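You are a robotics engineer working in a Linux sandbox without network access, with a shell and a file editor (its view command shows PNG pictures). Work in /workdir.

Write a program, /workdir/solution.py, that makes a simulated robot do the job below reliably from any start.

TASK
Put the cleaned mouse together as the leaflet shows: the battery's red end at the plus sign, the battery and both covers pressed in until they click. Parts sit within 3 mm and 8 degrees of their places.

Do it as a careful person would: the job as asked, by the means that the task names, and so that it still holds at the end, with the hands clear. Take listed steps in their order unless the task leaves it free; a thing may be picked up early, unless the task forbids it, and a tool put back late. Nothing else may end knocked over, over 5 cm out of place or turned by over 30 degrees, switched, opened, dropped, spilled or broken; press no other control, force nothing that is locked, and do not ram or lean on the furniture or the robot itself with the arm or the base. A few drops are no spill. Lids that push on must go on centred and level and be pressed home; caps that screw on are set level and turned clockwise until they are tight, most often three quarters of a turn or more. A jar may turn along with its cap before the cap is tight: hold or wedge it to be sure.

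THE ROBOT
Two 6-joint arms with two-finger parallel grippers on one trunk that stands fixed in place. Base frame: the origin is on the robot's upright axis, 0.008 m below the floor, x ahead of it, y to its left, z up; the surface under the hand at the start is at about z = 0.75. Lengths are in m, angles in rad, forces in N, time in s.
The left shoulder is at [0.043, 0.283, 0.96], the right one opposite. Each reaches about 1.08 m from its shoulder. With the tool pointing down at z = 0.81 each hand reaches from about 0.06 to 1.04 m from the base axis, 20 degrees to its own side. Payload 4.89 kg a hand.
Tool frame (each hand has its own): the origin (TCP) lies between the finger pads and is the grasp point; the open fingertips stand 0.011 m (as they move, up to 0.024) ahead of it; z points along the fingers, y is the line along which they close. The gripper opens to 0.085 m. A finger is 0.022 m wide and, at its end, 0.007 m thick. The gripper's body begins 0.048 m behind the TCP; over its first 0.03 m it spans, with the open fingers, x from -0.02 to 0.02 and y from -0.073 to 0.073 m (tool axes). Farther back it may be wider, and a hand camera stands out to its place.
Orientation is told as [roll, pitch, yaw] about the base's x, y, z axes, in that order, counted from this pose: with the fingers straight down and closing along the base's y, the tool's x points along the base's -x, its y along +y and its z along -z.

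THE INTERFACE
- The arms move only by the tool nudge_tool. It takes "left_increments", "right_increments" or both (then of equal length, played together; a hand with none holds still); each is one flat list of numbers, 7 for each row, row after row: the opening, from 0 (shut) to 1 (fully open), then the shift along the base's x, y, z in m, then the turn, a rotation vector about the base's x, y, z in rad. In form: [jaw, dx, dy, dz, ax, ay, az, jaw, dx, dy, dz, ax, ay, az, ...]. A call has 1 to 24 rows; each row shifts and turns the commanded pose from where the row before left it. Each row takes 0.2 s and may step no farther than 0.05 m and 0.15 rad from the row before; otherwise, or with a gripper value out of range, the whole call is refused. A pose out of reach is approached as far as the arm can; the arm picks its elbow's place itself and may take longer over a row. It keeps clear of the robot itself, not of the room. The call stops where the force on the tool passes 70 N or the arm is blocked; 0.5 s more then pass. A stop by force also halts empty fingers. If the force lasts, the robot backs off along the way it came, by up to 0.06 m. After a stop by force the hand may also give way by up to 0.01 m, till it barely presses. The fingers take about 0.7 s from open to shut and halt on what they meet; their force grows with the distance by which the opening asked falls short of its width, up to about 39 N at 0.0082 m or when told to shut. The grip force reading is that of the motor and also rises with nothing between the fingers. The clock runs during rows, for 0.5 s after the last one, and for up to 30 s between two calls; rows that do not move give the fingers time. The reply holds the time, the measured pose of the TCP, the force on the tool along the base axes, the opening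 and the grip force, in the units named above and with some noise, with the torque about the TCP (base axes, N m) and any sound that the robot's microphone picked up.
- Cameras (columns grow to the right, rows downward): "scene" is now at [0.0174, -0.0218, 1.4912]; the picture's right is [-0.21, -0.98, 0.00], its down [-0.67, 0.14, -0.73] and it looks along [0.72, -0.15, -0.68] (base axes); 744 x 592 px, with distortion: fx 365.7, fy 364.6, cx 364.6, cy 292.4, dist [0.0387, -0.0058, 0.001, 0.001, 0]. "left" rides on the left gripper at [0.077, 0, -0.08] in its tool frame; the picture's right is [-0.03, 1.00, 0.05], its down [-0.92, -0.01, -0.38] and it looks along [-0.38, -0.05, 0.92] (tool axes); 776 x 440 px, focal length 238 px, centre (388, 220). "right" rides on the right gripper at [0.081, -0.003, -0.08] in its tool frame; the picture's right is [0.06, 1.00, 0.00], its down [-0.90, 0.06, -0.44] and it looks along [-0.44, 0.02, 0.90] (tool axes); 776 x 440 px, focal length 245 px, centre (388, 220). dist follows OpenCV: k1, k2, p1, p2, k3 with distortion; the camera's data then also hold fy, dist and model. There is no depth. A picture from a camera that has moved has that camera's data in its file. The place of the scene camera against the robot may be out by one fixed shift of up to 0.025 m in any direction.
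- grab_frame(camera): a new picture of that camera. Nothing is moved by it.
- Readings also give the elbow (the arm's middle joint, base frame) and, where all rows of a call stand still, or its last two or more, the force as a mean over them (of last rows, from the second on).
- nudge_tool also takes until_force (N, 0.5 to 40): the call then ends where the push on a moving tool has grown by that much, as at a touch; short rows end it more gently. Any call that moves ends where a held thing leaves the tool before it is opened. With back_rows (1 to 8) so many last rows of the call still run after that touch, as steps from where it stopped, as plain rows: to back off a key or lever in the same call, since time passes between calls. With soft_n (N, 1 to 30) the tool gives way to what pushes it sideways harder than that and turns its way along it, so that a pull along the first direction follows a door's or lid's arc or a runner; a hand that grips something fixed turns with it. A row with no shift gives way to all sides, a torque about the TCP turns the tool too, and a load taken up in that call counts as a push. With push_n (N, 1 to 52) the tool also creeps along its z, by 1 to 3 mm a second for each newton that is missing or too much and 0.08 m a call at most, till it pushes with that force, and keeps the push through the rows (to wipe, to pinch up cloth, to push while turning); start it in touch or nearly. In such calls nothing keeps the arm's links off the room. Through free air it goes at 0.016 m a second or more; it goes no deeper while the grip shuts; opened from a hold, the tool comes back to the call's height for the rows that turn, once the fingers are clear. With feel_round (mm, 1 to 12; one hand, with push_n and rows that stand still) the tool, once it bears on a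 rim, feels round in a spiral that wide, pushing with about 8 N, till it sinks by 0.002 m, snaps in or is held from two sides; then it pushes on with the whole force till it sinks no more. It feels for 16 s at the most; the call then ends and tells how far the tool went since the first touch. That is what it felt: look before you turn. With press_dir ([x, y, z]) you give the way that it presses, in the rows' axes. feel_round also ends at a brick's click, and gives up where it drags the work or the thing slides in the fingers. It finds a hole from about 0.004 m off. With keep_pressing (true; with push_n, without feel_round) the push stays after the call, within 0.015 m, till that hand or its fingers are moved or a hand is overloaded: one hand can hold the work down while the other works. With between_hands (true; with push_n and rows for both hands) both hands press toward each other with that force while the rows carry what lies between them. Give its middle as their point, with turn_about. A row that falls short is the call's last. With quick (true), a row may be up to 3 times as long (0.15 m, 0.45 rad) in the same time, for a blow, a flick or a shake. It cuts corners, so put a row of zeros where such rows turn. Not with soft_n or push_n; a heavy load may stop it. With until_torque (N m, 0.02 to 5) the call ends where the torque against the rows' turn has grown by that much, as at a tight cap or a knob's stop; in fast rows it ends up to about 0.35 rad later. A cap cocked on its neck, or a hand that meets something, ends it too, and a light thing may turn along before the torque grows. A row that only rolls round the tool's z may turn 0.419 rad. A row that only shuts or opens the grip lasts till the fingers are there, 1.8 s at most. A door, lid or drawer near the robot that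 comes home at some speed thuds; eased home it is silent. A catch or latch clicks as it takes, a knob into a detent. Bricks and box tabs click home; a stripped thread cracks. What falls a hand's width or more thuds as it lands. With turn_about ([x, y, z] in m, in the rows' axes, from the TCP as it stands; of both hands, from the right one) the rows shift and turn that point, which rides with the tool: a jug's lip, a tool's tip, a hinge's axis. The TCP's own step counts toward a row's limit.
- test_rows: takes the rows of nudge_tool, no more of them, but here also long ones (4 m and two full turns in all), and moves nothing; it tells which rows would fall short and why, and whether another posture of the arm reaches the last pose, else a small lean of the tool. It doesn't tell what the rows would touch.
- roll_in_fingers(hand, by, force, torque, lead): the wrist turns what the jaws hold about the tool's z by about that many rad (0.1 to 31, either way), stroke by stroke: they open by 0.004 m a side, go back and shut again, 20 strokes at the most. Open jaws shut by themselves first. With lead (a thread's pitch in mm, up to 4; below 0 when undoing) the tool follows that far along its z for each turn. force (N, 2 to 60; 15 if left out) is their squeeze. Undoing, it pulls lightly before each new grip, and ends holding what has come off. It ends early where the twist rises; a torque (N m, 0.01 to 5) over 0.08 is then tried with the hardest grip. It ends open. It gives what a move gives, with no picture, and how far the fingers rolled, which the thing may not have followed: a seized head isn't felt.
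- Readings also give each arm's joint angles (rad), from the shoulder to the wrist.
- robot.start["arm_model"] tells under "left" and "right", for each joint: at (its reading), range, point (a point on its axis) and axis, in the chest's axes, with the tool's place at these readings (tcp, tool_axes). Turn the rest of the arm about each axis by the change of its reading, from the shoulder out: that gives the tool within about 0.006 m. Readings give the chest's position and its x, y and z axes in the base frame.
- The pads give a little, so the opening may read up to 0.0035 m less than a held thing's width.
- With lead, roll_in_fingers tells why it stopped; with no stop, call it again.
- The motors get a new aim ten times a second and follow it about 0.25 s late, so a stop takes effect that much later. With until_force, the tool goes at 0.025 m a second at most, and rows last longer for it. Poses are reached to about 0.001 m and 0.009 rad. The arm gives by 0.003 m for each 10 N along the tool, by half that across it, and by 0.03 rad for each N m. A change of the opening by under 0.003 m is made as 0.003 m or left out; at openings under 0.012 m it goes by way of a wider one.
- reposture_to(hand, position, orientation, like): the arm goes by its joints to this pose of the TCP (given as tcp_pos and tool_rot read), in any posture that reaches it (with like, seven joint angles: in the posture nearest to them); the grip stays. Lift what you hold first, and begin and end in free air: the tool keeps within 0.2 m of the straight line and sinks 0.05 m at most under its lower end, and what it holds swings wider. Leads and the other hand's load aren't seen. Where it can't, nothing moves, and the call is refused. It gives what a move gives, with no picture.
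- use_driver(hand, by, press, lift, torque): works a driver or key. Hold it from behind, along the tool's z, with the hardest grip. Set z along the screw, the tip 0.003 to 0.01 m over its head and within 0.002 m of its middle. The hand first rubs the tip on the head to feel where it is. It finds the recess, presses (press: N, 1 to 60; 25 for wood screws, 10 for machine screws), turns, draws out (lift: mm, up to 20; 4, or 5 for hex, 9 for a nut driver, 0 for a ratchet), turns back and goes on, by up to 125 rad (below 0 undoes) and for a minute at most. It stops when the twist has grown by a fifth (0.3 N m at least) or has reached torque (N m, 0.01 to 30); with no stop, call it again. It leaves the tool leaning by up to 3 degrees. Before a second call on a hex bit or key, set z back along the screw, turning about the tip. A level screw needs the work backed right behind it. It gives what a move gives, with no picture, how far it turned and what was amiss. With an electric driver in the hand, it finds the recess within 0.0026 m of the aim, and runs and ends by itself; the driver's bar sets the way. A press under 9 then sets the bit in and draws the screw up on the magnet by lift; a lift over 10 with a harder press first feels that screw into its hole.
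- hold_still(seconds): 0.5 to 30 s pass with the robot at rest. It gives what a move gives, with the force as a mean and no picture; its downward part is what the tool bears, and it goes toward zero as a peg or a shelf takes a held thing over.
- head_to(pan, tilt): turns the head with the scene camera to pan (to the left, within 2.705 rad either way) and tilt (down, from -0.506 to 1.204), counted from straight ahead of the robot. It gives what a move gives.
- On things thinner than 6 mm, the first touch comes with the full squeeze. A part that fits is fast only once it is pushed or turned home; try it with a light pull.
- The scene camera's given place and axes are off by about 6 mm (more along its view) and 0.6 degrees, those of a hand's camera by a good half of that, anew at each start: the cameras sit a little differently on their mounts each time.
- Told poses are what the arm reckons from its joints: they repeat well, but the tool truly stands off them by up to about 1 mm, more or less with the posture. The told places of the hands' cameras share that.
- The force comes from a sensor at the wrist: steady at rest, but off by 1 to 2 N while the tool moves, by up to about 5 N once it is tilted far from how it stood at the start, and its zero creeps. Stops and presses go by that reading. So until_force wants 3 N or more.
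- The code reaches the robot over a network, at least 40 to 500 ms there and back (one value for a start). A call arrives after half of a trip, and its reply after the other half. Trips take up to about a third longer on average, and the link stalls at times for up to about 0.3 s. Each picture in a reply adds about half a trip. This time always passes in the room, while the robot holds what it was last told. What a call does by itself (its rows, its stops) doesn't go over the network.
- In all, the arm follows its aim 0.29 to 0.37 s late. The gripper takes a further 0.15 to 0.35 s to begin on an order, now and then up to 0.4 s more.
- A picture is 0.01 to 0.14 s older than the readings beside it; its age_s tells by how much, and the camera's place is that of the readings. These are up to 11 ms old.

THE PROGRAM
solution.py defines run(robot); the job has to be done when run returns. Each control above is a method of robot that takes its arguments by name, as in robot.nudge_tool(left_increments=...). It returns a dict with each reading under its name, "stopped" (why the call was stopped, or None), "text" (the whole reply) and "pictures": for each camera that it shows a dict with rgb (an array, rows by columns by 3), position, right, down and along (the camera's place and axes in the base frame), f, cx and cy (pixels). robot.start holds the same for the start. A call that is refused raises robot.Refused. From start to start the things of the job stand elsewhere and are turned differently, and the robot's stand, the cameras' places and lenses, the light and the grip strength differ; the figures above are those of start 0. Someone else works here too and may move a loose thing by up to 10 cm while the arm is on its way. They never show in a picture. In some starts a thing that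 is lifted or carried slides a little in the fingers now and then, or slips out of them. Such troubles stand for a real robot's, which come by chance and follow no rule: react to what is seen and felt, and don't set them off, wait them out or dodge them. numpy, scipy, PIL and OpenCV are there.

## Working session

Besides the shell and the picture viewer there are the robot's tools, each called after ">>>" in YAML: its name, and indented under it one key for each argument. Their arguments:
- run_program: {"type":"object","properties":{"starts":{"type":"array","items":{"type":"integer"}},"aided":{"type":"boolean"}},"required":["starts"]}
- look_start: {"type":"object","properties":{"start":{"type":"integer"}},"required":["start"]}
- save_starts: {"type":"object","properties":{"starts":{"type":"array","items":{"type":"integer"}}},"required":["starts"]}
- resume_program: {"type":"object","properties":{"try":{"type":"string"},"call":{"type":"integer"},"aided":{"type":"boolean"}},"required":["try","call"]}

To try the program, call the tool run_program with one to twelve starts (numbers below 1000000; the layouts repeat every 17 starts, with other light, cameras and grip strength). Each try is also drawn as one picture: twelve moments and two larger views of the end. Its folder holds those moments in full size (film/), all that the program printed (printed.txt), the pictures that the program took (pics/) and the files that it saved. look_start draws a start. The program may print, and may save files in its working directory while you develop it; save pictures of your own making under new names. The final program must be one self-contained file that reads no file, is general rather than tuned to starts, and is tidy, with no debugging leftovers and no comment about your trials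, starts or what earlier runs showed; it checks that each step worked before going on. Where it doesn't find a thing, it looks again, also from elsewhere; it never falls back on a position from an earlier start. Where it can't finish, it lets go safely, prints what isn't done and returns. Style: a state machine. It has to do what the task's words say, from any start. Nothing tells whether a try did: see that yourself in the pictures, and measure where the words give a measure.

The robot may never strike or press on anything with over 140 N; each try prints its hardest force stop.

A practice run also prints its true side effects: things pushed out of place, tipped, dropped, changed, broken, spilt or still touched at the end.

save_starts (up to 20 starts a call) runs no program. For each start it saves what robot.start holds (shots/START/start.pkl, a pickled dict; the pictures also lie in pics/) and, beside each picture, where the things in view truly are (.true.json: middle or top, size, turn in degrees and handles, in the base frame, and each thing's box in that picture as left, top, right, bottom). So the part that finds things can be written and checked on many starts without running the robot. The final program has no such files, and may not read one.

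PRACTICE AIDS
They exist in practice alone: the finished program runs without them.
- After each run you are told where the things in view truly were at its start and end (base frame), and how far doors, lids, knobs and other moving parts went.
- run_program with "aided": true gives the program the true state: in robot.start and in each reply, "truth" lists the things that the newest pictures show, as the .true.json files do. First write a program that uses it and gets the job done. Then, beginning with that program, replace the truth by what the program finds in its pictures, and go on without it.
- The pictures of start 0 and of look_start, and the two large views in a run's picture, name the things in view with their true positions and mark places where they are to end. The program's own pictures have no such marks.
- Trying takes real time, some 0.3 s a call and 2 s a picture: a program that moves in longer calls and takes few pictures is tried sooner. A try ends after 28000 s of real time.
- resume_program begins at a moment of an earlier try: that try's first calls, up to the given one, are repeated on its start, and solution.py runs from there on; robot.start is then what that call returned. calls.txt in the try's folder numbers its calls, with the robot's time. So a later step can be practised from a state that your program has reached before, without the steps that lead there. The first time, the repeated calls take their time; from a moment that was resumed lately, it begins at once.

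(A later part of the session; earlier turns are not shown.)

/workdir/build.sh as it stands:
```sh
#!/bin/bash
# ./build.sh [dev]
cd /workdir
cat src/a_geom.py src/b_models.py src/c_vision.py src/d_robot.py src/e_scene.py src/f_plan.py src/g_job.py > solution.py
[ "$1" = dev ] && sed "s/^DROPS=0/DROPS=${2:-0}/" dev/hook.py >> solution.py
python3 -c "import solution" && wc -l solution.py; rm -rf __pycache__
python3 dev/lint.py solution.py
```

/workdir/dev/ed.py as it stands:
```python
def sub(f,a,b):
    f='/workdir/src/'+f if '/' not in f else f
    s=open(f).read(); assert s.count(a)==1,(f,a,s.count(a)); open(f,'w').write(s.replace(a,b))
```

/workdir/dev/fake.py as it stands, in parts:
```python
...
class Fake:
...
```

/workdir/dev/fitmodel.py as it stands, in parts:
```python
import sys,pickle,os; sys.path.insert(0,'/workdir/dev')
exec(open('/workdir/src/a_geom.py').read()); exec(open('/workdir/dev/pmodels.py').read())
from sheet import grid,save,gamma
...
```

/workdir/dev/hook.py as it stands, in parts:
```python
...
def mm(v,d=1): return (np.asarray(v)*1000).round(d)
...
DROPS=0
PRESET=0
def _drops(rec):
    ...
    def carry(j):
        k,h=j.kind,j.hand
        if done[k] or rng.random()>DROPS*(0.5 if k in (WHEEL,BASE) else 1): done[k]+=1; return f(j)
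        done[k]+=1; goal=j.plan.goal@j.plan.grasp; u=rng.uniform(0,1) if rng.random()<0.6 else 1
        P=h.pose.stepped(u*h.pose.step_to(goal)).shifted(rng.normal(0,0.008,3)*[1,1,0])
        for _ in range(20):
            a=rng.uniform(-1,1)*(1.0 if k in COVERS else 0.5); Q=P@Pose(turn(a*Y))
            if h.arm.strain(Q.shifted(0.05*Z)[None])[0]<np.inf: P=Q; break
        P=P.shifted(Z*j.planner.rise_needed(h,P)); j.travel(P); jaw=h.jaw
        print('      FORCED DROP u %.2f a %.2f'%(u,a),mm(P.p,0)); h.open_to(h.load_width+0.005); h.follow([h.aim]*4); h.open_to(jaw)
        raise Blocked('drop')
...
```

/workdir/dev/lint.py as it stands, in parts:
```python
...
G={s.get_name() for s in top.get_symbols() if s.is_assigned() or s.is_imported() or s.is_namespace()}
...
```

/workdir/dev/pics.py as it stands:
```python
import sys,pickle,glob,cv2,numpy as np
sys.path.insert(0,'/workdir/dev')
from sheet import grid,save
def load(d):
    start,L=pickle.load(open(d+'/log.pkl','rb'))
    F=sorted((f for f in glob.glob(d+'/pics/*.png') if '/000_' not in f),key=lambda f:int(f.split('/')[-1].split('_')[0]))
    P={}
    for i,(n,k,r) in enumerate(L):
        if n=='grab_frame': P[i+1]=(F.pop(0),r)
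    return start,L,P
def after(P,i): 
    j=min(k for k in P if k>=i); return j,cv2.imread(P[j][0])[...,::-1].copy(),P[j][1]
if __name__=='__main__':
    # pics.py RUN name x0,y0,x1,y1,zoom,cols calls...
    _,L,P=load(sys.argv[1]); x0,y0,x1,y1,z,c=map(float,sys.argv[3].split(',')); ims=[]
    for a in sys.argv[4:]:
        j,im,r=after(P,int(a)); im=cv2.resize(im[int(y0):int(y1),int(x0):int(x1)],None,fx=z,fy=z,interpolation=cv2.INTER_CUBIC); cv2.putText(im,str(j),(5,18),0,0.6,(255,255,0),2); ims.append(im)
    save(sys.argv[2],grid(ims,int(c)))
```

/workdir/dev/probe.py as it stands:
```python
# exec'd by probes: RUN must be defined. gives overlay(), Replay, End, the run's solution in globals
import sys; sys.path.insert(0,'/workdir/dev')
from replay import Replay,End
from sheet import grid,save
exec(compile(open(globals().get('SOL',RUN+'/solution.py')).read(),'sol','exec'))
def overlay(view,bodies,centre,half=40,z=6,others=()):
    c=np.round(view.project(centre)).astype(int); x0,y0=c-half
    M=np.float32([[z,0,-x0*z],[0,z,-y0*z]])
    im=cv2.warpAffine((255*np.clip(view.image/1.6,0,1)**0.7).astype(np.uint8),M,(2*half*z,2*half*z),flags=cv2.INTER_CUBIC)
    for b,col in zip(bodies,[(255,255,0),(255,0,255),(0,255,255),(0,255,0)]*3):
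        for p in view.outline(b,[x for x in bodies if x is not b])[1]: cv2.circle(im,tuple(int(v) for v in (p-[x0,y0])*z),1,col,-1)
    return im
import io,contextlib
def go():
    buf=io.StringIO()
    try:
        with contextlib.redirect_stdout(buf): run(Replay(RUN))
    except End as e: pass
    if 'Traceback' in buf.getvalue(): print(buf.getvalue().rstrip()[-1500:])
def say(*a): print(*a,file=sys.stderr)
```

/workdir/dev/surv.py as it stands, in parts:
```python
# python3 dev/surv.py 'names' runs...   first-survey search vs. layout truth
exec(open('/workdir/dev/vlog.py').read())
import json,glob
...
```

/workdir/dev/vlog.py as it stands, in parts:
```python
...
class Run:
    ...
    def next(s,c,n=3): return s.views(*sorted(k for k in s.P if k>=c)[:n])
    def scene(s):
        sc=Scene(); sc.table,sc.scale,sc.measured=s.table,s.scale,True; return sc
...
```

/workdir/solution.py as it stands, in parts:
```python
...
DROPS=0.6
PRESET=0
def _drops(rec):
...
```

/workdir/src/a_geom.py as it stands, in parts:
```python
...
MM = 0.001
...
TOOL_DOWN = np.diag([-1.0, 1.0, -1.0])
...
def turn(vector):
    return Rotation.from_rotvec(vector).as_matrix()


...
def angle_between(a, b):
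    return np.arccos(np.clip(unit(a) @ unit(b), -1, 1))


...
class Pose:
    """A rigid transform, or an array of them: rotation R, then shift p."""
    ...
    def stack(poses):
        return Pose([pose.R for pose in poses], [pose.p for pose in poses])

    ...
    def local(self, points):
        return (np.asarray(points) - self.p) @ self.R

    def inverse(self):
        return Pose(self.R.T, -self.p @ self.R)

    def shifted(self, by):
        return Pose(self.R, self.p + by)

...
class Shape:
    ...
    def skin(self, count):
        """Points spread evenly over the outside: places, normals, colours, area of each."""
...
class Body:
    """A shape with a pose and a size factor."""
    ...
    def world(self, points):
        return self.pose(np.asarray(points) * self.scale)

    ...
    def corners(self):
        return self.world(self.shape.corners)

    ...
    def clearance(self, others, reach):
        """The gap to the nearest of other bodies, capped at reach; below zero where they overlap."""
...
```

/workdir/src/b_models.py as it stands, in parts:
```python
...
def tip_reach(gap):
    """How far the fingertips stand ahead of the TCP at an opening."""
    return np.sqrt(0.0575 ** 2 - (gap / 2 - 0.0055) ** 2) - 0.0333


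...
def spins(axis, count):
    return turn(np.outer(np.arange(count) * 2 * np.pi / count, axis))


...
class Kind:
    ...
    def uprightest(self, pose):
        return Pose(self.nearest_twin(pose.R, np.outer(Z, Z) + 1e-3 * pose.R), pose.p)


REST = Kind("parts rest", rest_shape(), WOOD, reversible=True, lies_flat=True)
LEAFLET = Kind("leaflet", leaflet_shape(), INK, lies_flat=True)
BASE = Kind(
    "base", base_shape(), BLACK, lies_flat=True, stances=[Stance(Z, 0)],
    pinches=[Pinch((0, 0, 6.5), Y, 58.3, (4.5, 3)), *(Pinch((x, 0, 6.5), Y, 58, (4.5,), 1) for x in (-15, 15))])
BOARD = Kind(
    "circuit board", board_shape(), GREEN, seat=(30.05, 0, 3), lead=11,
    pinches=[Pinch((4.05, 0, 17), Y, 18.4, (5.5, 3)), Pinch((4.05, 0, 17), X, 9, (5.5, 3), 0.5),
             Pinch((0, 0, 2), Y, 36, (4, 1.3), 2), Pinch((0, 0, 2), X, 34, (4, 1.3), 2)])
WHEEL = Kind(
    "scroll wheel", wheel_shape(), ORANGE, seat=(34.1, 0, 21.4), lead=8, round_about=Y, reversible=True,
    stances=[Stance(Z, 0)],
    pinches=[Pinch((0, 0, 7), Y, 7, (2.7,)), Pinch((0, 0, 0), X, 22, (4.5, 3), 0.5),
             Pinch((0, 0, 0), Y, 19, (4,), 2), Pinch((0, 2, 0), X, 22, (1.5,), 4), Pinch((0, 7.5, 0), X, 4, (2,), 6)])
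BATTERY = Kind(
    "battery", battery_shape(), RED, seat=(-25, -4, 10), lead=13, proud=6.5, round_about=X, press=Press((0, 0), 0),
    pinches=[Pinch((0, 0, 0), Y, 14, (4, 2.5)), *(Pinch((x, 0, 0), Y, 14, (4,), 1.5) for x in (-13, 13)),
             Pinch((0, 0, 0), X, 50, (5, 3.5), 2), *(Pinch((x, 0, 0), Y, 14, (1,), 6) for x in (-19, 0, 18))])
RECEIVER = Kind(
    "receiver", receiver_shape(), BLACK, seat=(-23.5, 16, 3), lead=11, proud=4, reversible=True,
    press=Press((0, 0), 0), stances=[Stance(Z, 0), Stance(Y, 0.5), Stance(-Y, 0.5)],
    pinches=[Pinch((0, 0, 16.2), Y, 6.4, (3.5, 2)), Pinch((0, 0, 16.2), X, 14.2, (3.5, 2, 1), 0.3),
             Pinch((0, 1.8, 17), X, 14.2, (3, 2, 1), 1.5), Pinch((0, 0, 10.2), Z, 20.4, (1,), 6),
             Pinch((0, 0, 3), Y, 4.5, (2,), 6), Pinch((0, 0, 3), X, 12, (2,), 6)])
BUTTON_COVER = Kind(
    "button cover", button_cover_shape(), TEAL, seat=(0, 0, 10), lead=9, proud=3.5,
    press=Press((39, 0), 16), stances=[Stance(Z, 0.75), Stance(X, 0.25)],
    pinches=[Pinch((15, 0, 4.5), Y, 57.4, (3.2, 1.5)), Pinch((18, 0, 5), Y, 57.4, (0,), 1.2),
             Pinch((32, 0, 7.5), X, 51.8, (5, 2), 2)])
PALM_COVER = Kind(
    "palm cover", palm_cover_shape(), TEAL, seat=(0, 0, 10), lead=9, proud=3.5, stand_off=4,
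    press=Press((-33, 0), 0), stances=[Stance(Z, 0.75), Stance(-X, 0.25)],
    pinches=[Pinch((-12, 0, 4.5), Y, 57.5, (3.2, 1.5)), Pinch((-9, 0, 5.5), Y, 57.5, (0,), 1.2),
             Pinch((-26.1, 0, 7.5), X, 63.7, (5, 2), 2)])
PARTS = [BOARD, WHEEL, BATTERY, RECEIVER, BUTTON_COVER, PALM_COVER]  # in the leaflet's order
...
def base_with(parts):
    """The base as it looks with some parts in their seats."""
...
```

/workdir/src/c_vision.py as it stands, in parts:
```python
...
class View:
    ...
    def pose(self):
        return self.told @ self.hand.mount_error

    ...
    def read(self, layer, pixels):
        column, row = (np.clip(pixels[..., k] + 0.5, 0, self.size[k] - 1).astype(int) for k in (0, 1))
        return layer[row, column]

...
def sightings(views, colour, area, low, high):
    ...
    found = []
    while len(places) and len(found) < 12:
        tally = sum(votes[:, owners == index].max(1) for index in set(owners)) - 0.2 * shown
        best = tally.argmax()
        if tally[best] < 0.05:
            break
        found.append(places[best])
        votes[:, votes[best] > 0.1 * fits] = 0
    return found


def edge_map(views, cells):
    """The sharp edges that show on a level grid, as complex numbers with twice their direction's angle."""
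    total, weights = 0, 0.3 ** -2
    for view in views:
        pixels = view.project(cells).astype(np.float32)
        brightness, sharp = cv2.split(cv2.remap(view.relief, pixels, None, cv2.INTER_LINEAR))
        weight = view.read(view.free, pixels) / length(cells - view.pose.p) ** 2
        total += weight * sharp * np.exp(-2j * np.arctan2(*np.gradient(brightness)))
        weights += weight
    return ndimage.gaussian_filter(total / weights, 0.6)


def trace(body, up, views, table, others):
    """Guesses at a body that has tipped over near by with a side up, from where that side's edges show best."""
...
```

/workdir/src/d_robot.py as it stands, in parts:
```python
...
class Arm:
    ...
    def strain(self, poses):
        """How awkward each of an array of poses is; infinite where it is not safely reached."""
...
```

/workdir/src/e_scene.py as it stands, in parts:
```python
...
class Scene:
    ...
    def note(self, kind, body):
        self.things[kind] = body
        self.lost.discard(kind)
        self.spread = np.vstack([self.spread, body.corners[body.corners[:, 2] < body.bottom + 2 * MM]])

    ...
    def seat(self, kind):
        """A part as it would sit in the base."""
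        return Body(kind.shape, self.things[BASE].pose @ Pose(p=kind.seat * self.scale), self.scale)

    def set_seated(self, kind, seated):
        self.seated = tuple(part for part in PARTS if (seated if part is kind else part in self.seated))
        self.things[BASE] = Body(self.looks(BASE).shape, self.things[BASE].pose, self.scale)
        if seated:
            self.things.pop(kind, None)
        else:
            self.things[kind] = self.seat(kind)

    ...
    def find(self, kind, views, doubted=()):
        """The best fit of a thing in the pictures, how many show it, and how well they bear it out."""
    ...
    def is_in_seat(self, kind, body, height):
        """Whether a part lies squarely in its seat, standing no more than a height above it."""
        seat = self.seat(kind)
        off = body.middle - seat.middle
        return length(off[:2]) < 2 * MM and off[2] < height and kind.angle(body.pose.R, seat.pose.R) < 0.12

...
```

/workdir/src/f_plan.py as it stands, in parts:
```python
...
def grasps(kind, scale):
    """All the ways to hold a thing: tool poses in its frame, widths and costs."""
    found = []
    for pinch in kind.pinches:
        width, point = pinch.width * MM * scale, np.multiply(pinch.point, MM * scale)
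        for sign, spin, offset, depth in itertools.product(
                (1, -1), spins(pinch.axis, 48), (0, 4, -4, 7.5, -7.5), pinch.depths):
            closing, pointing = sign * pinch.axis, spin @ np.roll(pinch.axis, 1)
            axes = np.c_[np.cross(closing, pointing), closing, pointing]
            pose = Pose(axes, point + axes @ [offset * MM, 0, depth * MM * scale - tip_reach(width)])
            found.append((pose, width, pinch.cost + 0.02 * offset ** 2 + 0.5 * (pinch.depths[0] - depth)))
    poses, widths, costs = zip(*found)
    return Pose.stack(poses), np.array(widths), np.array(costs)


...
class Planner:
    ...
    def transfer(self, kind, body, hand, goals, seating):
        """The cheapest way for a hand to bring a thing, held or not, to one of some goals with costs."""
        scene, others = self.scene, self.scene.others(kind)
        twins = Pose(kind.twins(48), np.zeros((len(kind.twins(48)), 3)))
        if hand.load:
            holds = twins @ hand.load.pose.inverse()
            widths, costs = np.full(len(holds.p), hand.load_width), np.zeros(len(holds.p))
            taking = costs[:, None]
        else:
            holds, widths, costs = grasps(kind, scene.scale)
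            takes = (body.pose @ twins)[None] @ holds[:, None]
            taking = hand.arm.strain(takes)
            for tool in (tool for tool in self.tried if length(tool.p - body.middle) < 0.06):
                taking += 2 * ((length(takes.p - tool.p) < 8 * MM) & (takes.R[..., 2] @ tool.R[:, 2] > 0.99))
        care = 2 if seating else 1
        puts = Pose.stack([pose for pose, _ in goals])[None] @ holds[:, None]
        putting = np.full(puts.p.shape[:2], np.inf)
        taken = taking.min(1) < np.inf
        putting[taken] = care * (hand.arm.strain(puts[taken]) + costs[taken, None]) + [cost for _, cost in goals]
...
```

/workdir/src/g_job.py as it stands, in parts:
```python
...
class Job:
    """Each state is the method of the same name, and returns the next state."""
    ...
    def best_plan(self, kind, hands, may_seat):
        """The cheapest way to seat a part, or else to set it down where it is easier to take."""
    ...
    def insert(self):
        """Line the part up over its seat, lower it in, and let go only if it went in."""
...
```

```bash
cd /workdir && export OMP_NUM_THREADS=1 OPENBLAS_NUM_THREADS=1 && python3 -c "import mujoco; print(mujoco.__version__)"; cat > /tmp/t3.py <<'E'
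exec(open('/workdir/dev/vlog.py').read())
R=Run('runs/025_start170'); V=R.next(376); sc=R.scene(); sc.seated=(BOARD,WHEEL,BATTERY)
b,n,s=sc.find(BASE,V); sc.note(BASE,b); print(s)
sc.things[RECEIVER]=Body(RECEIVER.shape,Pose(p=[0.741,0.034,0.75]),sc.scale)
r,n,s=sc.find(RECEIVER,V); rel=b.pose.inverse()@r.pose; print(s,rel.R.round(2),mm(b.pose.local(r.middle)/sc.scale),mm(r.top-sc.table))
pickle.dump((b.pose.R,b.pose.p,r.pose.R,r.pose.p,sc.scale,sc.table),open('/tmp/rc170.pkl','wb'))
E
python3 /tmp/t3.py
```

```text
3.10.0
0.7484277659719627
0.8312610776256368 [[ 0.13  0.11  0.99]
 [-0.83 -0.53  0.17]
 [ 0.55 -0.84  0.02]] [ 21.2 -18.5  10.9] 16.2
```

```bash
cd /workdir && export OMP_NUM_THREADS=1 OPENBLAS_NUM_THREADS=1 && cat > dev/dropsim.py <<'E'
# own models dropped over own base model: resting poses -> dev/drops.pkl  (base frame, nominal scale)
import sys,pickle,mujoco
exec(open('/workdir/src/a_geom.py').read()+open('/workdir/src/b_models.py').read())
rng=np.random.default_rng(1); out={}
for k in (BOARD,WHEEL,BATTERY,RECEIVER,BUTTON_COVER,PALM_COVER):
    A=[];G=[[],[]]
    for j,sh in enumerate((base_with(tuple(PARTS[:PARTS.index(k)])).shape,k.shape)):
        for c,_ in sh.solids:
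            if np.ptp(c,axis=0).min()<0.6: continue
            A.append('<mesh name="m%d" vertex="%s"/>'%(len(A),' '.join('%.5f'%x for x in (np.asarray(c)*MM).ravel()))); G[j].append('<geom type="mesh" mesh="m%d"/>'%(len(A)-1))
    m=mujoco.MjModel.from_xml_string('<mujoco><option timestep="0.001" cone="elliptic"/><default><geom friction="0.6 0.0005 0.0001" condim="6" solref="0.004 1"/></default><asset>%s</asset><worldbody><geom type="plane" size="1 1 1"/>%s<body><freejoint/>%s</body></worldbody></mujoco>'%(''.join(A),''.join(G[0]),''.join(G[1])))
    res=[]
    for n in range(100):
        d=mujoco.MjData(m); a=rng.uniform(0,2*np.pi); u=np.array([np.cos(a),np.sin(a),0]); r=rng.uniform(0,0.08)
        p=k.seat-u*r; p[2]=0.047-k.shape.corners[:,2].min(); yaw=rng.normal(0,8*r)
        d.qpos[:]=[*p,np.cos(yaw/2),0,0,np.sin(yaw/2)]; d.qvel[:3]=0.1*u; d.qvel[3:]=rng.normal(0,3,3)
        mujoco.mj_step(m,d,1500); res.append((Rotation.from_quat(np.roll(d.qpos[3:],-1)).as_matrix(),d.qpos[:3].copy()))
    out[k.name]=res; B=Body(BASE.shape,Pose())
    print(k.name,sum(Body(k.shape,Pose(R,p)).bottom>1.5*MM for R,p in res),flush=True)
pickle.dump(out,open('/workdir/dev/drops.pkl','wb'))
E
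time python3 dev/dropsim.py
cat > dev/t_trap.py <<'E'
# t_trap.py kind-prefix [N]: can the planner take a part that fell in or beside the base?
import sys; sys.path.insert(0,'/workdir/dev')
from fake import *
D=pickle.load(open('/workdir/dev/drops.pkl','rb')); k=next(p for p in PARTS if p.name.startswith(sys.argv[1])); C=collections.Counter()
only=[int(a) for a in sys.argv[2:]]
for i,(R,p) in enumerate(D[k.name]):
    if only and i not in only: continue
    F=Fake((0,9,15,16,3)[i%5],{}); J=Job(F); sc=J.scene; sc.table,sc.scale,sc.measured=F.z,F.S,True
    for q,b in F.B.items():
        if q in (BASE,LEAFLET,REST) or b.clearance([F.B[BASE]],0.02)>0.01: sc.note(q,b)
    for h in J.hands: h.calibrated=True
    for q in PARTS[:PARTS.index(k)]: sc.set_seated(q,True)
    b=sc.things[k]=Body(k.shape,sc.things[BASE].pose@Pose(R,p*F.S),F.S)
    if b.bottom<F.z+1.5*MM: continue
    t=time.time(); seat=sc.is_in_seat(k,b,k.proud); pl=None if seat else J.best_plan(k,J.hands,True)
    res='inseat' if seat else 'NONE' if not pl else 'SEAT' if pl.seating else 'rest'; C[res]+=1
    if res=='NONE' or only: print(i,mm(sc.things[BASE].pose.local(b.middle)/F.S,0),'top',mm((b.top-F.z)/F.S),'up',k.uprightest(b.pose).R[2].round(1),res,pl and 'w%.0f c%.0f'%(pl.width/F.S*1000,pl.cost),'%.0fs'%(time.time()-t),flush=True)
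print(k.name,C)
E
./build.sh dev; (timeout 500 python3 dev/t_trap.py rec > /tmp/trap_rec.txt 2>&1 & timeout 500 python3 dev/t_trap.py scr > /tmp/trap_whl.txt 2>&1; wait); cat /tmp/trap_rec.txt /tmp/trap_whl.txt
```

```text
circuit board 56
scroll wheel 47
battery 44
receiver 41
button cover 31
palm cover 40
2012 solution.py
1 [ 21. -12.  12.] top 19.5 up [-0.4 -0.9  0.2] NONE None 4s
18 [-8. 19. 16.] top 24.4 up [-0.7 -0.6 -0.3] NONE None 6s
22 [-26.   8.  10.] top 17.8 up [-1.   0.   0.1] NONE None 7s
23 [20.  9. 13.] top 22.5 up [ 1.  -0.2  0.2] NONE None 5s
28 [-9. 16. 13.] top 23.0 up [-0.7  0.6 -0.4] NONE None 4s
33 [-10.   8.  13.] top 23.4 up [0.4 0.7 0.6] NONE None 10s
47 [-17.   9.  13.] top 23.4 up [-0.7 -0.6  0.4] NONE None 11s
53 [-9. 10. 15.] top 24.5 up [-0.6  0.6 -0.4] NONE None 6s
65 [-32.  12.  16.] top 22.1 up [0.3 0.9 0.1] NONE None 6s
84 [-7.  6. 15.] top 24.9 up [-0.4  0.8  0.5] NONE None 9s
95 [-41.  10.  10.] top 17.8 up [ 1.  -0.   0.1] NONE None 2s
receiver Counter({'rest': 17, 'SEAT': 13, 'NONE': 11})
10 [19.  9. 19.] top 27.4 up [-0.  -0.8  0.6] NONE None 51s
18 [19.  8. 16.] top 25.1 up [ 0.  -0.9  0.5] NONE None 41s
31 [-31.   1.  12.] top 20.2 up [-0.  -0.8  0.6] NONE None 39s
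real	0m13.228s
user	0m13.056s
sys	0m0.095s
```

```bash
cd /workdir && export OMP_NUM_THREADS=1 OPENBLAS_NUM_THREADS=1 && python3 - <<'E'
exec(open('/workdir/dev/ed.py').read())
sub('f_plan.py','''    """All the ways to hold a thing: tool poses in its frame, widths and costs."""''','''    """All the ways to hold a thing by opposite faces: each a tool pose in its frame, a width and a cost."""''')
sub('f_plan.py','''    poses, widths, costs = zip(*found)
    return Pose.stack(poses), np.array(widths), np.array(costs)
''','''    return found


def nips(body):
    """Like grasps, for a thing that is hemmed in: ways to hold it by whatever of it sticks up."""
    found, points = [], body.world(body.shape.skin(3000)[0])
    for axes, depth in itertools.product(spins(Z, 24) @ TOOL_DOWN, (9, 6, 4, 2.5)):
        tip = points[points[:, 2] > body.top - depth * MM] @ axes
        left, right = (tip[side > side.max() - 0.3 * MM].mean(0) for side in (tip[:, 1], -tip[:, 1]))
        width, skew = np.ptp(tip[:, 1]), angle_between(left - right, Y)
        for offset in (0, 4, -4, 7.5, -7.5) * int(skew < 0.6 and 3 * MM < width < 0.07):
            place = [*(left + right)[:2] / 2, depth * MM - body.top - tip_reach(width)] + offset * MM * X
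            found.append((body.pose.inverse() @ Pose(axes, axes @ place), width,
                          40 + 20 * skew + 0.02 * offset ** 2 - 2 * depth))
    return found
''')
sub('f_plan.py','''            holds, widths, costs = grasps(kind, scene.scale)
''','''            holds, widths, costs = zip(*grasps(kind, scene.scale), *([] if seating or kind is BASE else nips(body)))
            holds, widths, costs = Pose.stack(holds), np.array(widths), np.array(costs)
''')
E
./build.sh dev; (timeout 550 python3 dev/t_trap.py rec 1 18 22 23 28 33 47 53 65 84 95 > /tmp/trap_rec.txt 2>&1 & timeout 550 python3 dev/t_trap.py scr > /tmp/trap_whl.txt 2>&1; wait); cat /tmp/trap_rec.txt /tmp/trap_whl.txt
```

```text
2026 solution.py
1 [ 21. -12.  12.] top 19.5 up [-0.4 -0.9  0.2] rest w15 c62 6s
18 [-8. 19. 16.] top 24.4 up [-0.7 -0.6 -0.3] rest w24 c63 7s
22 [-26.   8.  10.] top 17.8 up [-1.   0.   0.1] rest w21 c67 8s
23 [20.  9. 13.] top 22.5 up [ 1.  -0.2  0.2] rest w22 c53 6s
28 [-9. 16. 13.] top 23.0 up [-0.7  0.6 -0.4] rest w18 c64 5s
33 [-10.   8.  13.] top 23.4 up [0.4 0.7 0.6] rest w16 c38 11s
47 [-17.   9.  13.] top 23.4 up [-0.7 -0.6  0.4] rest w21 c48 11s
53 [-9. 10. 15.] top 24.5 up [-0.6  0.6 -0.4] rest w24 c60 7s
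65 [-32.  12.  16.] top 22.1 up [0.3 0.9 0.1] rest w24 c62 7s
84 [-7.  6. 15.] top 24.9 up [-0.4  0.8  0.5] rest w16 c38 10s
95 [-41.  10.  10.] top 17.8 up [ 1.  -0.   0.1] rest w21 c66 3s
receiver Counter({'rest': 11})
31 [-31.   1.  12.] top 20.2 up [-0.  -0.8  0.6] NONE None 37s
```

```bash
cd /workdir && sed -i 's/^PRESET=0/PRESET=3/' solution.py; sed -n 280,284p runs/025_start170/calls.txt
```

```text
280 557.9 s nudge_tool
281 560.1 s nudge_tool
282 561.6 s nudge_tool
283 566.9 s nudge_tool
284 567.0 s grab_frame
```

>>> resume_program:
  try: "025_start170"
  call: 283

```text
start 170: the program ran to its end; ended at 997 s after 225 calls; force stops 0; side effects: none; picture: runs/026_start170/film.png
truly, at the start (base frame, m): mouse base middle [0.816, -0.137, 0.757], turned 177.0 degrees; circuit board middle [0.758, 0.026, 0.76], turned -76.0 degrees; scroll wheel middle [0.942, -0.043, 0.76], turned -153.0 degrees; mouse receiver middle [0.761, -0.094, 0.76], turned -150.0 degrees; mouse battery middle [0.796, -0.053, 0.757], turned -36.0 degrees; button cover middle [0.856, -0.326, 0.763], turned -161.0 degrees; palm cover middle [0.675, -0.269, 0.763], turned 112.0 degrees; parts rest middle [0.814, 0.154, 0.757], turned -42.0 degrees
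truly, at the end (base frame, m): mouse base middle [0.816, -0.138, 0.757], turned 176.0 degrees; scroll wheel middle [0.784, -0.136, 0.77], turned 176.0 degrees; button cover middle [0.785, -0.136, 0.772], turned 176.0 degrees; palm cover middle [0.84, -0.139, 0.773], turned 176.0 degrees
```

```bash
cd /workdir && python3 dev/brief.py 'runs/026*'; grep -E "plan rec|find rec|load|PICK|stopped" runs/026*/printed.txt | cut -c1-150 | head -40
```

```text
026_start170  | base/L: SURVEY | base/R: l CAL | rcv/R: l a P a c DOWN l a P c DOWN ok | BTN/R: ok | PLM/R: ok FIN DONE
    find receiver [ 657. -261.  714.] tilt 12 n 2 sup 0.36  1.7s
    plan receiver none 5.8s
    find receiver [ 767. -127.  742.] tilt 131 n 3 sup 0.49  3.2s
    find receiver [ 796. -119.  760.] tilt 89 n 3 sup 0.86  4.8s
    find receiver [ 796. -120.  759.] tilt 88 n 3 sup 0.93  4.1s
    plan receiver right cost 65.5 REST w 19.7 open 39.7 tilt 0/0 tip [-7.3 -2.2  9.1] goal [ 800. -239.  754.] 4.3s
PICK receiver right #67 t=721
    load sup 0.00 d [0. 0. 0. 0. 0. 0.] gap 19.7 
    plan receiver right cost 30.9 REST w 19.7 open 19.7 tilt 0/0 tip [-7.8 -2.1  9.1] goal [ 800. -239.  754.] 0.0s
    load sup 0.88 d [-0.1 -0.2 -0.2 -0.1  0.   1.7] gap 19.7 
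      #77 [ 789.7 -231.8  781.3] F [-0.2 -0.5  0.7] gap 19.7 stopped in row 13 (right hand): the force on the tool change | 
    plan receiver right cost 42.4 REST w 19.3 open 39.3 tilt 4/4 tip [ 0.5 -0.8  9.6] goal [ 800. -239.  754.] 0.9s
    find receiver [ 790. -239.  751.] tilt 83 n 3 sup 0.85  3.0s
    plan receiver right cost 16.9 REST w 13.4 open 33.4 tilt 23/60 tip [ 0.   2.1 11.6] goal [ 790. -240.  749.] 0.9s
PICK receiver right #86 t=764
    load sup 0.91 d [-0.1  0.3 -1.   0.2  0.4  0.1] gap 13.7 
    plan receiver right cost 13.3 REST w 13.4 open 13.7 tilt 23/60 tip [-0.3 -1.6 10.7] goal [ 790. -240.  749.] 0.0s
    load sup 0.90 d [ 0.   0.1 -0.1  0.1 -0.7 -0.1] gap 13.7 
      #97 [ 781.  -260.   772.6] F [-0.6  0.8  0.1] gap 13.7 stopped in row 12 (right hand): the force on the tool change | 
    plan receiver right cost 0.1 SEAT w 6.0 open 26.0 tilt 0/0 tip [ 0.  0. 12.] goal [ 836. -155.  751.] 0.2s
    find receiver [ 791. -241.  758.] tilt 1 n 3 sup 0.72  4.0s
    plan receiver right cost 0.2 SEAT w 6.0 open 26.0 tilt 1/0 tip [ 0.  0. 12.] goal [ 836. -155.  751.] 0.1s
PICK receiver right #111 t=820
    load sup 0.97 d [-0.1  0.2 -0.5  0.1  0.5  0.3] gap 6.5 
    plan receiver right cost 0.1 SEAT w 6.0 open 6.5 tilt 1/0 tip [ 0.1  0.2 11.5] goal [ 836. -155.  751.] 0.0s
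    load sup 0.97 d [0. 0. 0. 0. 0. 0.] gap 6.5 
      #126 [ 835.2 -155.3  786.8] F [ 0.1 -1.   1.1] gap 6.5 stopped in row 17 (right hand): the force on the tool change | 
      #131 [ 836.6 -154.3  794.3] F [-0.4 -1.3  1. ] gap 0.0 stopped in row 17 (right hand): the force on the tool change | 
PICK button cover right #151 t=880
    load sup 0.79 d [ 0.1 -0.1  0.4  1.5 -3.5  3.2] gap 51.6 
    load sup 0.84 d [ 0.1 -0.  -0.6 -0.5 -1.8 -0.6] gap 54.5 
      #163 [ 800.7 -137.5  780.1] F [-0.6 -0.7  1.8] gap 54.7 stopped in row 16 (right hand): the force on the tool change | 
      #168 [ 777.7 -135.7  803.3] F [-0.2 -1.2  1.5] gap 16.1 stopped in row 14 (right hand): the force on the tool change | 
PICK palm cover right #190 t=940
    load sup 0.92 d [-0.3 -0.1 -0.3  0.5  3.8  0.5] gap 52.1 
    load sup 0.89 d [ 0.   0.  -0.7  0.6  0.7 -0.2] gap 54.7 
      #206 [ 826.3 -138.7  780.3] F [-0.5 -0.7  1.2] gap 54.7 stopped in row 13 (right hand): the force on the tool change | 
      #211 [ 846.2 -140.8  809. ] F [-0.5 -0.7  0.9] gap 0.0 stopped in row 14 (right hand): the force on the tool change | 
```

```bash
cd /workdir && export OMP_NUM_THREADS=1 OPENBLAS_NUM_THREADS=1 && ./build.sh dev; (timeout 550 sh -c 'python3 dev/t_trap.py cir; python3 dev/t_trap.py but' > /tmp/trap_a.txt 2>&1 & timeout 550 sh -c 'python3 dev/t_trap.py pal; python3 dev/t_trap.py bat' > /tmp/trap_b.txt 2>&1; wait); cat /tmp/trap_a.txt /tmp/trap_b.txt
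```

```text
2026 solution.py
circuit board Counter({'SEAT': 55, 'rest': 1})
button cover Counter({'SEAT': 23, 'rest': 8})
palm cover Counter({'SEAT': 40})
battery Counter({'SEAT': 40, 'rest': 4})
```

```bash
cd /workdir && python3 - <<'E'
exec(open('/workdir/dev/ed.py').read())
sub('/workdir/dev/hook.py','''        if done[k] or rng.random()>DROPS*(0.5 if k in (WHEEL,BASE) else 1): done[k]+=1; return f(j)
''','''        if DROPS==2:
            if not j.plan.seating or done[k]>={WHEEL:2,RECEIVER:3}.get(k,1): return f(j)
            for key in list(j.visits): j.visits[key]*=key[1] is not k
        elif done[k] or rng.random()>DROPS*(0.5 if k in (WHEEL,BASE) else 1): done[k]+=1; return f(j)
''')
sub('/workdir/dev/hook.py','''        for _ in range(20):
            a=rng''','''        if DROPS==2:
            B=j.scene.things[BASE]; P=goal.shifted((B.world([np.clip(k.seat[0]+rng.normal(0,0.02),-0.05,0.05),rng.uniform(-0.02,0.02),0])-goal.p)*[1,1,0])
            for _ in range(20):
                Q=Pose(turn(Z*rng.normal(0,0.6))@P.R,P.p)
                if h.arm.strain(Q.shifted(0.05*Z)[None])[0]<np.inf: P=Q; break
        for _ in range(20):
            a=rng''')
sub('/workdir/dev/hook.py','''Q=P@Pose(turn(a*Y))''','''Q=P@Pose(p=0.025*Z)@Pose(turn(a*Y))@Pose(p=-0.025*Z)''')
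E
./build.sh dev 2
```

```text
2034 solution.py
```

>>> run_program:
  starts: [174,175,176,177,178,179,180,181]

```text
start 174: the program ran to its end; ended at 2051 s after 908 calls; force stops 0; side effects: none; picture: runs/027_start174/film.png
truly, at the start (base frame, m): mouse base middle [0.9, -0.166, 0.742], turned 161.0 degrees; circuit board middle [0.745, 0.218, 0.746], turned -122.0 degrees; scroll wheel middle [0.699, -0.096, 0.746], turned 55.0 degrees; mouse receiver middle [0.865, 0.214, 0.745], turned -134.0 degrees; mouse battery middle [0.733, 0.017, 0.759], turned 35.0 degrees; button cover middle [0.934, -0.347, 0.749], turned 48.0 degrees; palm cover middle [0.669, -0.223, 0.749], turned -130.0 degrees; parts rest middle [0.751, 0.061, 0.743], turned -71.0 degrees
truly, at the end (base frame, m): mouse base middle [0.807, -0.15, 0.742], turned 162.0 degrees; circuit board middle [0.777, -0.142, 0.749], turned 164.0 degrees; scroll wheel middle [0.773, -0.14, 0.757], turned -17.0 degrees; mouse receiver middle [0.826, -0.174, 0.749], turned -20.0 degrees; mouse battery middle [0.834, -0.154, 0.745], turned 162.0 degrees; button cover middle [0.775, -0.14, 0.759], turned 162.0 degrees; palm cover middle [0.834, -0.159, 0.76], turned 162.0 degrees

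start 175: the program ran to its end; ended at 1783 s after 685 calls; force stops 0; side effects: wm receiver on the floor; picture: runs/027_start175/film.png
truly, at the start (base frame, m): mouse base middle [0.675, -0.018, 0.746], turned -68.0 degrees; circuit board middle [0.897, 0.263, 0.75], turned 52.0 degrees; scroll wheel middle [0.805, -0.015, 0.75], turned -15.0 degrees; mouse receiver middle [0.711, 0.076, 0.749], turned -26.0 degrees; mouse battery middle [0.89, -0.043, 0.746], turned -120.0 degrees; button cover middle [0.808, -0.289, 0.752], turned 17.0 degrees; palm cover middle [0.752, -0.106, 0.753], turned 43.0 degrees; parts rest middle [0.796, 0.174, 0.747], turned -71.0 degrees
truly, at the end (base frame, m): mouse base middle [0.677, -0.017, 0.746], turned -68.0 degrees; circuit board middle [0.687, -0.042, 0.752], turned -68.0 degrees; scroll wheel middle [0.689, -0.046, 0.76], turned -68.0 degrees; mouse battery middle [0.665, 0.003, 0.749], turned -68.0 degrees; button cover middle [0.808, -0.289, 0.752], turned 17.0 degrees; palm cover middle [0.752, -0.106, 0.753], turned 43.0 degrees

start 176: the program ran to its end; ended at 1065 s after 470 calls; force stops 0; side effects: none; picture: runs/027_start176/film.png
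truly, at the start (base frame, m): mouse base middle [0.891, 0.082, 0.743], turned 48.0 degrees; circuit board middle [0.819, 0.196, 0.746], turned 161.0 degrees; scroll wheel middle [0.755, 0.101, 0.747], turned 170.0 degrees; mouse receiver middle [1.038, 0.298, 0.746], turned -65.0 degrees; mouse battery middle [1.01, 0.331, 0.743], turned 137.0 degrees; button cover middle [0.869, -0.118, 0.749], turned -38.0 degrees; palm cover middle [0.95, -0.282, 0.75], turned 60.0 degrees; parts rest middle [0.911, 0.295, 0.744], turned -92.0 degrees
truly, at the end (base frame, m): mouse base middle [0.834, 0.075, 0.743], turned 49.0 degrees; circuit board middle [0.853, 0.097, 0.749], turned 49.0 degrees; scroll wheel middle [0.856, 0.101, 0.757], turned -131.0 degrees; mouse receiver middle [0.818, 0.073, 0.749], turned -108.0 degrees; mouse battery middle [0.821, 0.054, 0.746], turned 49.0 degrees; button cover middle [0.869, -0.118, 0.749], turned -38.0 degrees; palm cover middle [0.95, -0.282, 0.75], turned 60.0 degrees

start 177: the program ran to its end; ended at 1883 s after 728 calls; force stops 0; side effects: none; picture: runs/027_start177/film.png
truly, at the start (base frame, m): mouse base middle [0.746, -0.078, 0.747], turned 147.0 degrees; circuit board middle [0.693, 0.216, 0.768], turned 109.0 degrees; scroll wheel middle [0.77, 0.028, 0.751], turned -67.0 degrees; mouse receiver middle [0.743, 0.094, 0.75], turned 167.0 degrees; mouse battery middle [0.916, 0.114, 0.747], turned -24.0 degrees; button cover middle [0.908, -0.309, 0.754], turned 57.0 degrees; palm cover middle [0.818, -0.205, 0.754], turned -90.0 degrees; parts rest middle [0.656, 0.252, 0.748], turned -98.0 degrees
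truly, at the end (base frame, m): mouse base middle [0.756, -0.083, 0.747], turned 151.0 degrees; circuit board middle [0.727, -0.067, 0.754], turned 152.0 degrees; scroll wheel middle [0.723, -0.065, 0.762], turned -30.0 degrees; mouse receiver middle [0.733, -0.087, 0.751], turned 148.0 degrees; mouse battery middle [0.782, -0.092, 0.75], turned 151.0 degrees; button cover middle [0.908, -0.309, 0.754], turned 57.0 degrees; palm cover middle [0.818, -0.205, 0.754], turned -90.0 degrees

start 178: the program ran to its end; ended at 3049 s after 1388 calls; force stops 0; side effects: none; picture: runs/027_start178/film.png
truly, at the start (base frame, m): mouse base middle [0.758, -0.169, 0.745], turned -173.0 degrees; circuit board middle [0.934, 0.124, 0.764], turned -160.0 degrees; scroll wheel middle [0.701, 0.137, 0.749], turned 59.0 degrees; mouse receiver middle [0.771, -0.036, 0.748], turned -25.0 degrees; mouse battery middle [0.904, -0.08, 0.745], turned -161.0 degrees; button cover middle [0.814, -0.501, 0.751], turned 57.0 degrees; palm cover middle [0.861, -0.281, 0.752], turned -137.0 degrees
truly, at the end (base frame, m): mouse base middle [0.762, 0.076, 0.745], turned -160.0 degrees; circuit board middle [0.735, 0.065, 0.751], turned -159.0 degrees; scroll wheel middle [0.731, 0.063, 0.759], turned -159.0 degrees; mouse receiver middle [0.789, 0.069, 0.751], turned -160.0 degrees; mouse battery middle [0.783, 0.088, 0.748], turned -160.0 degrees; button cover middle [0.733, 0.065, 0.761], turned -160.0 degrees; palm cover middle [0.786, 0.084, 0.761], turned -160.0 degrees

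start 179: the program ran to its end; ended at 2221 s after 947 calls; force stops 0; side effects: none; picture: runs/027_start179/film.png
truly, at the start (base frame, m): mouse base middle [0.775, 0.183, 0.756], turned -97.0 degrees; circuit board middle [0.569, 0.319, 0.758], turned -106.0 degrees; scroll wheel middle [0.877, 0.171, 0.759], turned -117.0 degrees; mouse receiver middle [0.908, 0.254, 0.759], turned -136.0 degrees; mouse battery middle [0.779, 0.259, 0.762], turned -104.0 degrees; button cover middle [0.904, -0.099, 0.762], turned -121.0 degrees; palm cover middle [0.793, -0.085, 0.762], turned -83.0 degrees; parts rest middle [0.676, 0.415, 0.756], turned -137.0 degrees; leaflet middle [1.051, 0.329, 0.882], turned -81.0 degrees
truly, at the end (base frame, m): mouse base middle [0.771, 0.192, 0.756], turned -87.0 degrees; circuit board middle [0.772, 0.162, 0.762], turned -87.0 degrees; scroll wheel middle [0.773, 0.158, 0.77], turned 93.0 degrees; mouse receiver middle [0.793, 0.173, 0.76], turned -162.0 degrees; mouse battery middle [0.765, 0.217, 0.758], turned -87.0 degrees; button cover middle [0.904, -0.099, 0.762], turned -121.0 degrees; palm cover middle [0.793, -0.085, 0.762], turned -83.0 degrees; parts rest middle [0.676, 0.415, 0.756], turned -137.0 degrees

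start 180: the program ran to its end; ended at 843 s after 367 calls; force stops 0; side effects: wm wheel on the floor; picture: runs/027_start180/film.png
truly, at the start (base frame, m): mouse base middle [0.878, 0.016, 0.748], turned -40.0 degrees; circuit board middle [0.708, 0.196, 0.751], turned 176.0 degrees; scroll wheel middle [0.809, -0.128, 0.751], turned -63.0 degrees; mouse receiver middle [0.725, -0.087, 0.751], turned 142.0 degrees; mouse battery middle [0.845, 0.059, 0.76], turned 150.0 degrees; button cover middle [0.621, -0.228, 0.754], turned 132.0 degrees; palm cover middle [0.815, -0.349, 0.754], turned 174.0 degrees
truly, at the end (base frame, m): mouse base middle [0.73, -0.18, 0.748], turned -40.0 degrees; circuit board middle [0.753, -0.2, 0.754], turned -40.0 degrees; mouse receiver middle [0.725, -0.087, 0.751], turned 142.0 degrees; mouse battery middle [0.744, 0.073, 0.747], turned 150.0 degrees; button cover middle [0.621, -0.228, 0.754], turned 132.0 degrees; palm cover middle [0.815, -0.349, 0.754], turned 174.0 degrees

start 181: the program ran to its end; ended at 541 s after 295 calls; force stops 0; side effects: wm wheel on the floor; picture: runs/027_start181/film.png
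truly, at the start (base frame, m): mouse base middle [0.841, 0.262, 0.752], turned 157.0 degrees; circuit board middle [0.657, 0.258, 0.756], turned 69.0 degrees; scroll wheel middle [0.642, 0.317, 0.756], turned 86.0 degrees; mouse receiver middle [0.757, 0.613, 0.755], turned -133.0 degrees; mouse battery middle [0.85, 0.425, 0.752], turned -92.0 degrees; button cover middle [0.787, 0.152, 0.759], turned 36.0 degrees; palm cover middle [0.809, -0.008, 0.759], turned 77.0 degrees; parts rest middle [0.701, 0.465, 0.753], turned -131.0 degrees
truly, at the end (base frame, m): mouse base middle [0.842, 0.262, 0.752], turned 157.0 degrees; circuit board middle [0.813, 0.274, 0.759], turned 157.0 degrees; mouse receiver middle [0.757, 0.613, 0.755], turned -133.0 degrees; mouse battery middle [0.85, 0.425, 0.752], turned -92.0 degrees; button cover middle [0.787, 0.152, 0.759], turned 36.0 degrees; palm cover middle [0.809, -0.008, 0.759], turned 77.0 degrees; parts rest middle [0.701, 0.465, 0.753], turned -131.0 degrees
```

```bash
cd /workdir && python3 dev/brief.py 'runs/027*' | sed 's/ RECOVER(GONE)//g; s/l a P/P/g' | cut -c1-700
```

```text
027_start174  | base/L: SURVEY | base/R: l CAL P c DOWN | brd/R: P c* P a c I p k | whl/R: P c* P c DOWN P c* ok | bat/R: P c* P a c I p(snap) k | rcv/L: l CAL P c DOWN | rcv/R: P c* P P c DOWN P c DOWN P c* P c DOWN P c* P c DOWN ok | BTN/R: P c* P a c DOWN P c DOWN P c I(mv) a c I(mv) a c I(mv) a c I(mv) a c I(mv) a c I(mv) a c I(mv) a c I(mv) a c I(mv) a c I(mv) a c I(mv) a c I(mv) a c I(mv) a c I p(snap) k | PLM/R: P c* P a c DOWN ok FIN DONE
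027_start175  | base/L: SURVEY | base/R: l CAL | brd/L: l CAL P c* P a c I p k | whl/L: P c* P a c* P a c DOWN ok | bat/R: P c* P a c DOWN P c I p(mv) k p(snap) k | rcv/R: P c* l | rcv/L: P c DOWN P c* l | rcv/R: P c DOWN P c*(thud)(thud, thud) l SURVEY P(mv) l SURVEY l SURVEY | rcv/L: l GIVEUP FIN  => Not done: receiver, button cover, palm cover not in place.
027_start176  | base/L: SURVEY l CAL P c DOWN | brd/L: P c* P a c I p k | whl/L: P c* P a c DOWN P c* P a c I p k | bat/L: P c* P a c I p(snap) k | rcv/L: P c* l SURVEY SURVEY l | rcv/R: l SURVEY GIVEUP FIN  => Not done: receiver, button cover, palm cover not in place.
027_start177  | base/L: SURVEY | base/R: l CAL | brd/R: P c* P a c I p k | whl/R: P c* P a c* ok | bat/L: l CAL P c* P a c I p(snap) k | rcv/L: P c* l SURVEY P P P(mv) l | rcv/R: P a c* P c DOWN P c DOWN P c* P P P P P P P P P P P P l a GIVEUP FIN  => Not done: receiver, button cover, palm cover not in place.
027_start178  | base/L: SURVEY | base/R: l CAL | brd/L: l CAL P c* l | brd/R: P a c I p k | whl/R: P c* P c* ok | bat/R: P c* P c DOWN P c DOWN ok | rcv/R: P c* l | base/R: P c DOWN | rcv/R: l SURVEY l SURVEY | rcv/L: l SURVEY l SURVEY l | rcv/R: l | base/R: P c DOWN | rcv/R: l SURVEY | rcv/L: P P P l | base/L: P c DOWN | rcv/L: P l | rcv/R: l | base/R: P c DOWN | rcv/R: l SURVEY | rcv/L: P a c* l SURVEY | rcv/R: P c DOWN P c DOWN P c* l | rcv/L: P c DOWN c DOWN ok | BTN/R: P c* P a c I p(snap) k | PLM/R: P c* P a c I p(snap) k FIN DONE
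027_start179  | base/L: SURVEY l CAL | bat/L: P a c DOWN | brd/L: P c* P a c I p k | whl/L: P c* P a c DOWN P c* ok | bat/L: P c* P a c I p(snap) k | rcv/L: P c* P c DOWN P c* P c DOWN P c DOWN P c* l | base/L: l | rcv/L: a P(mv) P P P l SURVEY l SURVEY l SURVEY l SURVEY l SURVEY l SURVEY l GIVEUP FIN  => Not done: receiver, button cover, palm cover not in place.
027_start180  | base/L: SURVEY l CAL | bat/L: P a c DOWN | base/L: P c DOWN | brd/R: l CAL P c* P a c I p k | whl/R: P c* P a c*(thud, thud) l SURVEY SURVEY SURVEY SURVEY SURVEY SURVEY GIVEUP FIN  => Not done: scroll wheel, battery, receiver, button cover, palm cover not in place.
027_start181  | base/L: SURVEY l CAL | brd/L: P c* P a c I p k | whl/L: P c* P a c*(thud, thud) l SURVEY SURVEY SURVEY SURVEY SURVEY SURVEY GIVEUP FIN  => Not done: scroll wheel, battery, receiver, button cover, palm cover not in place.
```

```bash
cd /workdir && for s in 176 179; do echo == $s; awk '/FORCED/{buf=""} {buf=buf"\n"$0} END{print buf}' runs/027_start$s/printed.txt | grep -E "FORCED|rec|stopped" | grep -vE "^(CHOOSE|AIM)" | cut -c1-125 | head -$((s==176?16:44)); done
```

```text
== 176
      FORCED DROP u 0.77 a 0.06 [818.  81. 818.]
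RECOVER receiver left #332 t=718
LOCATE receiver left #333 t=720
    find receiver [660. 272. 751.] tilt 117 n 2 sup 0.74  5.2s
    find receiver [1061.   78.  761.] tilt 105 n 1 sup 0.96  3.5s
    find receiver [830.  84. 752.] tilt 163 n 2 sup 0.64  5.7s
    find receiver [896. 183. 750.] tilt 129 n 2 sup 0.52  5.9s
    find receiver [661. 324. 749.] tilt 93 n 1 sup 0.59  2.8s
    find receiver [489. 364. 757.] tilt 89 n 1 sup 0.43  5.4s
SURVEY receiver left #370 t=798
    find receiver [ 840. -107.  724.] tilt 118 n 4 sup 0.24  7.4s
SURVEY receiver left #389 t=842
    find receiver [792.  76. 745.] tilt 143 n 2 sup 0.39  5.4s
    plan receiver left cost 56.2 REST w 11.9 open 17.9 tilt 26/62 tip [0.  6.7 6.8] goal [809. 174. 744.] 3.1s
LOCATE receiver left #407 t=881
    find receiver [562. 193. 749.] tilt 50 n 1 sup 0.86  6.1s
== 179
      FORCED DROP u 1.00 a 0.19 [791. 177. 832.]
RECOVER receiver left #464 t=1003
LOCATE receiver left #465 t=1004
    find receiver [792. 164. 758.] tilt 103 n 3 sup 0.51  5.1s
    plan receiver none 4.5s
    find receiver [796. 155. 760.] tilt 67 n 3 sup 0.83  5.3s
    plan receiver left cost 14.6 REST w 6.4 open 12.4 tilt 19/52 tip [ 0.8  0.  11.9] goal [745.  60. 748.] 3.0s
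PICK receiver left #477 t=1034
      #481 [802.5 147.6 785.7] F [ 0.  -1.6  0.4] gap 12.4 stopped in row 13 (left hand): the force on the tool changed | 
    MOVED receiver n 39 sup 0.39 [-0.28  0.5   0.  ]
    plan receiver left cost 16.6 REST w 6.4 open 12.4 tilt 19/52 tip [ 0.8  0.  11.9] goal [745.  60. 748.] 3.6s
LOCATE receiver left #484 t=1060
    find receiver [796. 158. 760.] tilt 71 n 3 sup 0.70  5.4s
    plan receiver left cost 53.7 REST w 15.7 open 35.7 tilt 0/0 tip [-3.8 -0.5 13.2] goal [753.  55. 754.] 3.1s
PICK receiver left #490 t=1072
    plan receiver left cost 55.7 REST w 15.7 open 35.7 tilt 0/0 tip [-3.8 -0.5 13.2] goal [753.  55. 754.] 2.8s
LOCATE receiver left #497 t=1097
    find receiver [796. 160. 760.] tilt 71 n 3 sup 0.82  4.4s
    plan receiver left cost 53.6 REST w 23.0 open 43.0 tilt 0/0 tip [-2.5  1.7 10.9] goal [695. 254. 754.] 6.0s
PICK receiver left #503 t=1108
    plan receiver left cost 55.6 REST w 23.0 open 43.0 tilt 0/0 tip [-2.5  1.7 10.9] goal [695. 254. 754.] 6.1s
LOCATE receiver left #510 t=1134
    find receiver [943. 436. 760.] tilt 44 n 1 sup 0.57  6.3s
    find receiver [800. 159. 759.] tilt 80 n 3 sup 0.79  4.8s
    plan receiver left cost 58.1 REST w 21.5 open 41.5 tilt 0/0 tip [ 1.8 -7.6  8.5] goal [695. 223. 754.] 5.4s
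PICK receiver left #522 t=1161
    plan receiver left cost 60.1 REST w 21.5 open 41.5 tilt 0/0 tip [ 1.8 -7.6  8.5] goal [695. 223. 754.] 5.3s
LOCATE receiver left #529 t=1187
    find receiver [770. 215. 764.] tilt 103 n 3 sup 0.42  5.8s
    find receiver [769. 215. 763.] tilt 100 n 3 sup 0.40  5.0s
    find receiver [770. 216. 764.] tilt 104 n 3 sup 0.39  5.1s
    find receiver [769. 215. 763.] tilt 97 n 3 sup 0.40  6.6s
    find receiver [758. 231. 757.] tilt 64 n 3 sup 0.39  5.3s
    find receiver [770. 215. 760.] tilt 92 n 3 sup 0.40  4.1s
    find receiver [795. 164. 765.] tilt 69 n 3 sup 0.27  4.3s
SURVEY receiver left #571 t=1281
    find receiver [760. 237. 760.] tilt 109 n 4 sup 0.38  7.3s
    plan receiver left cost 36.5 REST w 14.3 open 34.3 tilt 7/23 tip [ 0.   1.9 25.2] goal [695. 238. 751.] 4.3s
LOCATE receiver left #589 t=1321
    find receiver [759. 236. 763.] tilt 110 n 3 sup 0.33  6.7s
    find receiver [760. 237. 761.] tilt 107 n 3 sup 0.42  6.3s
    find receiver [772. 221. 758.] tilt 65 n 3 sup 0.48  6.3s
    find receiver [760. 237. 760.] tilt 106 n 3 sup 0.41  5.0s
    find receiver [760. 237. 760.] tilt 106 n 3 sup 0.38  5.2s
```

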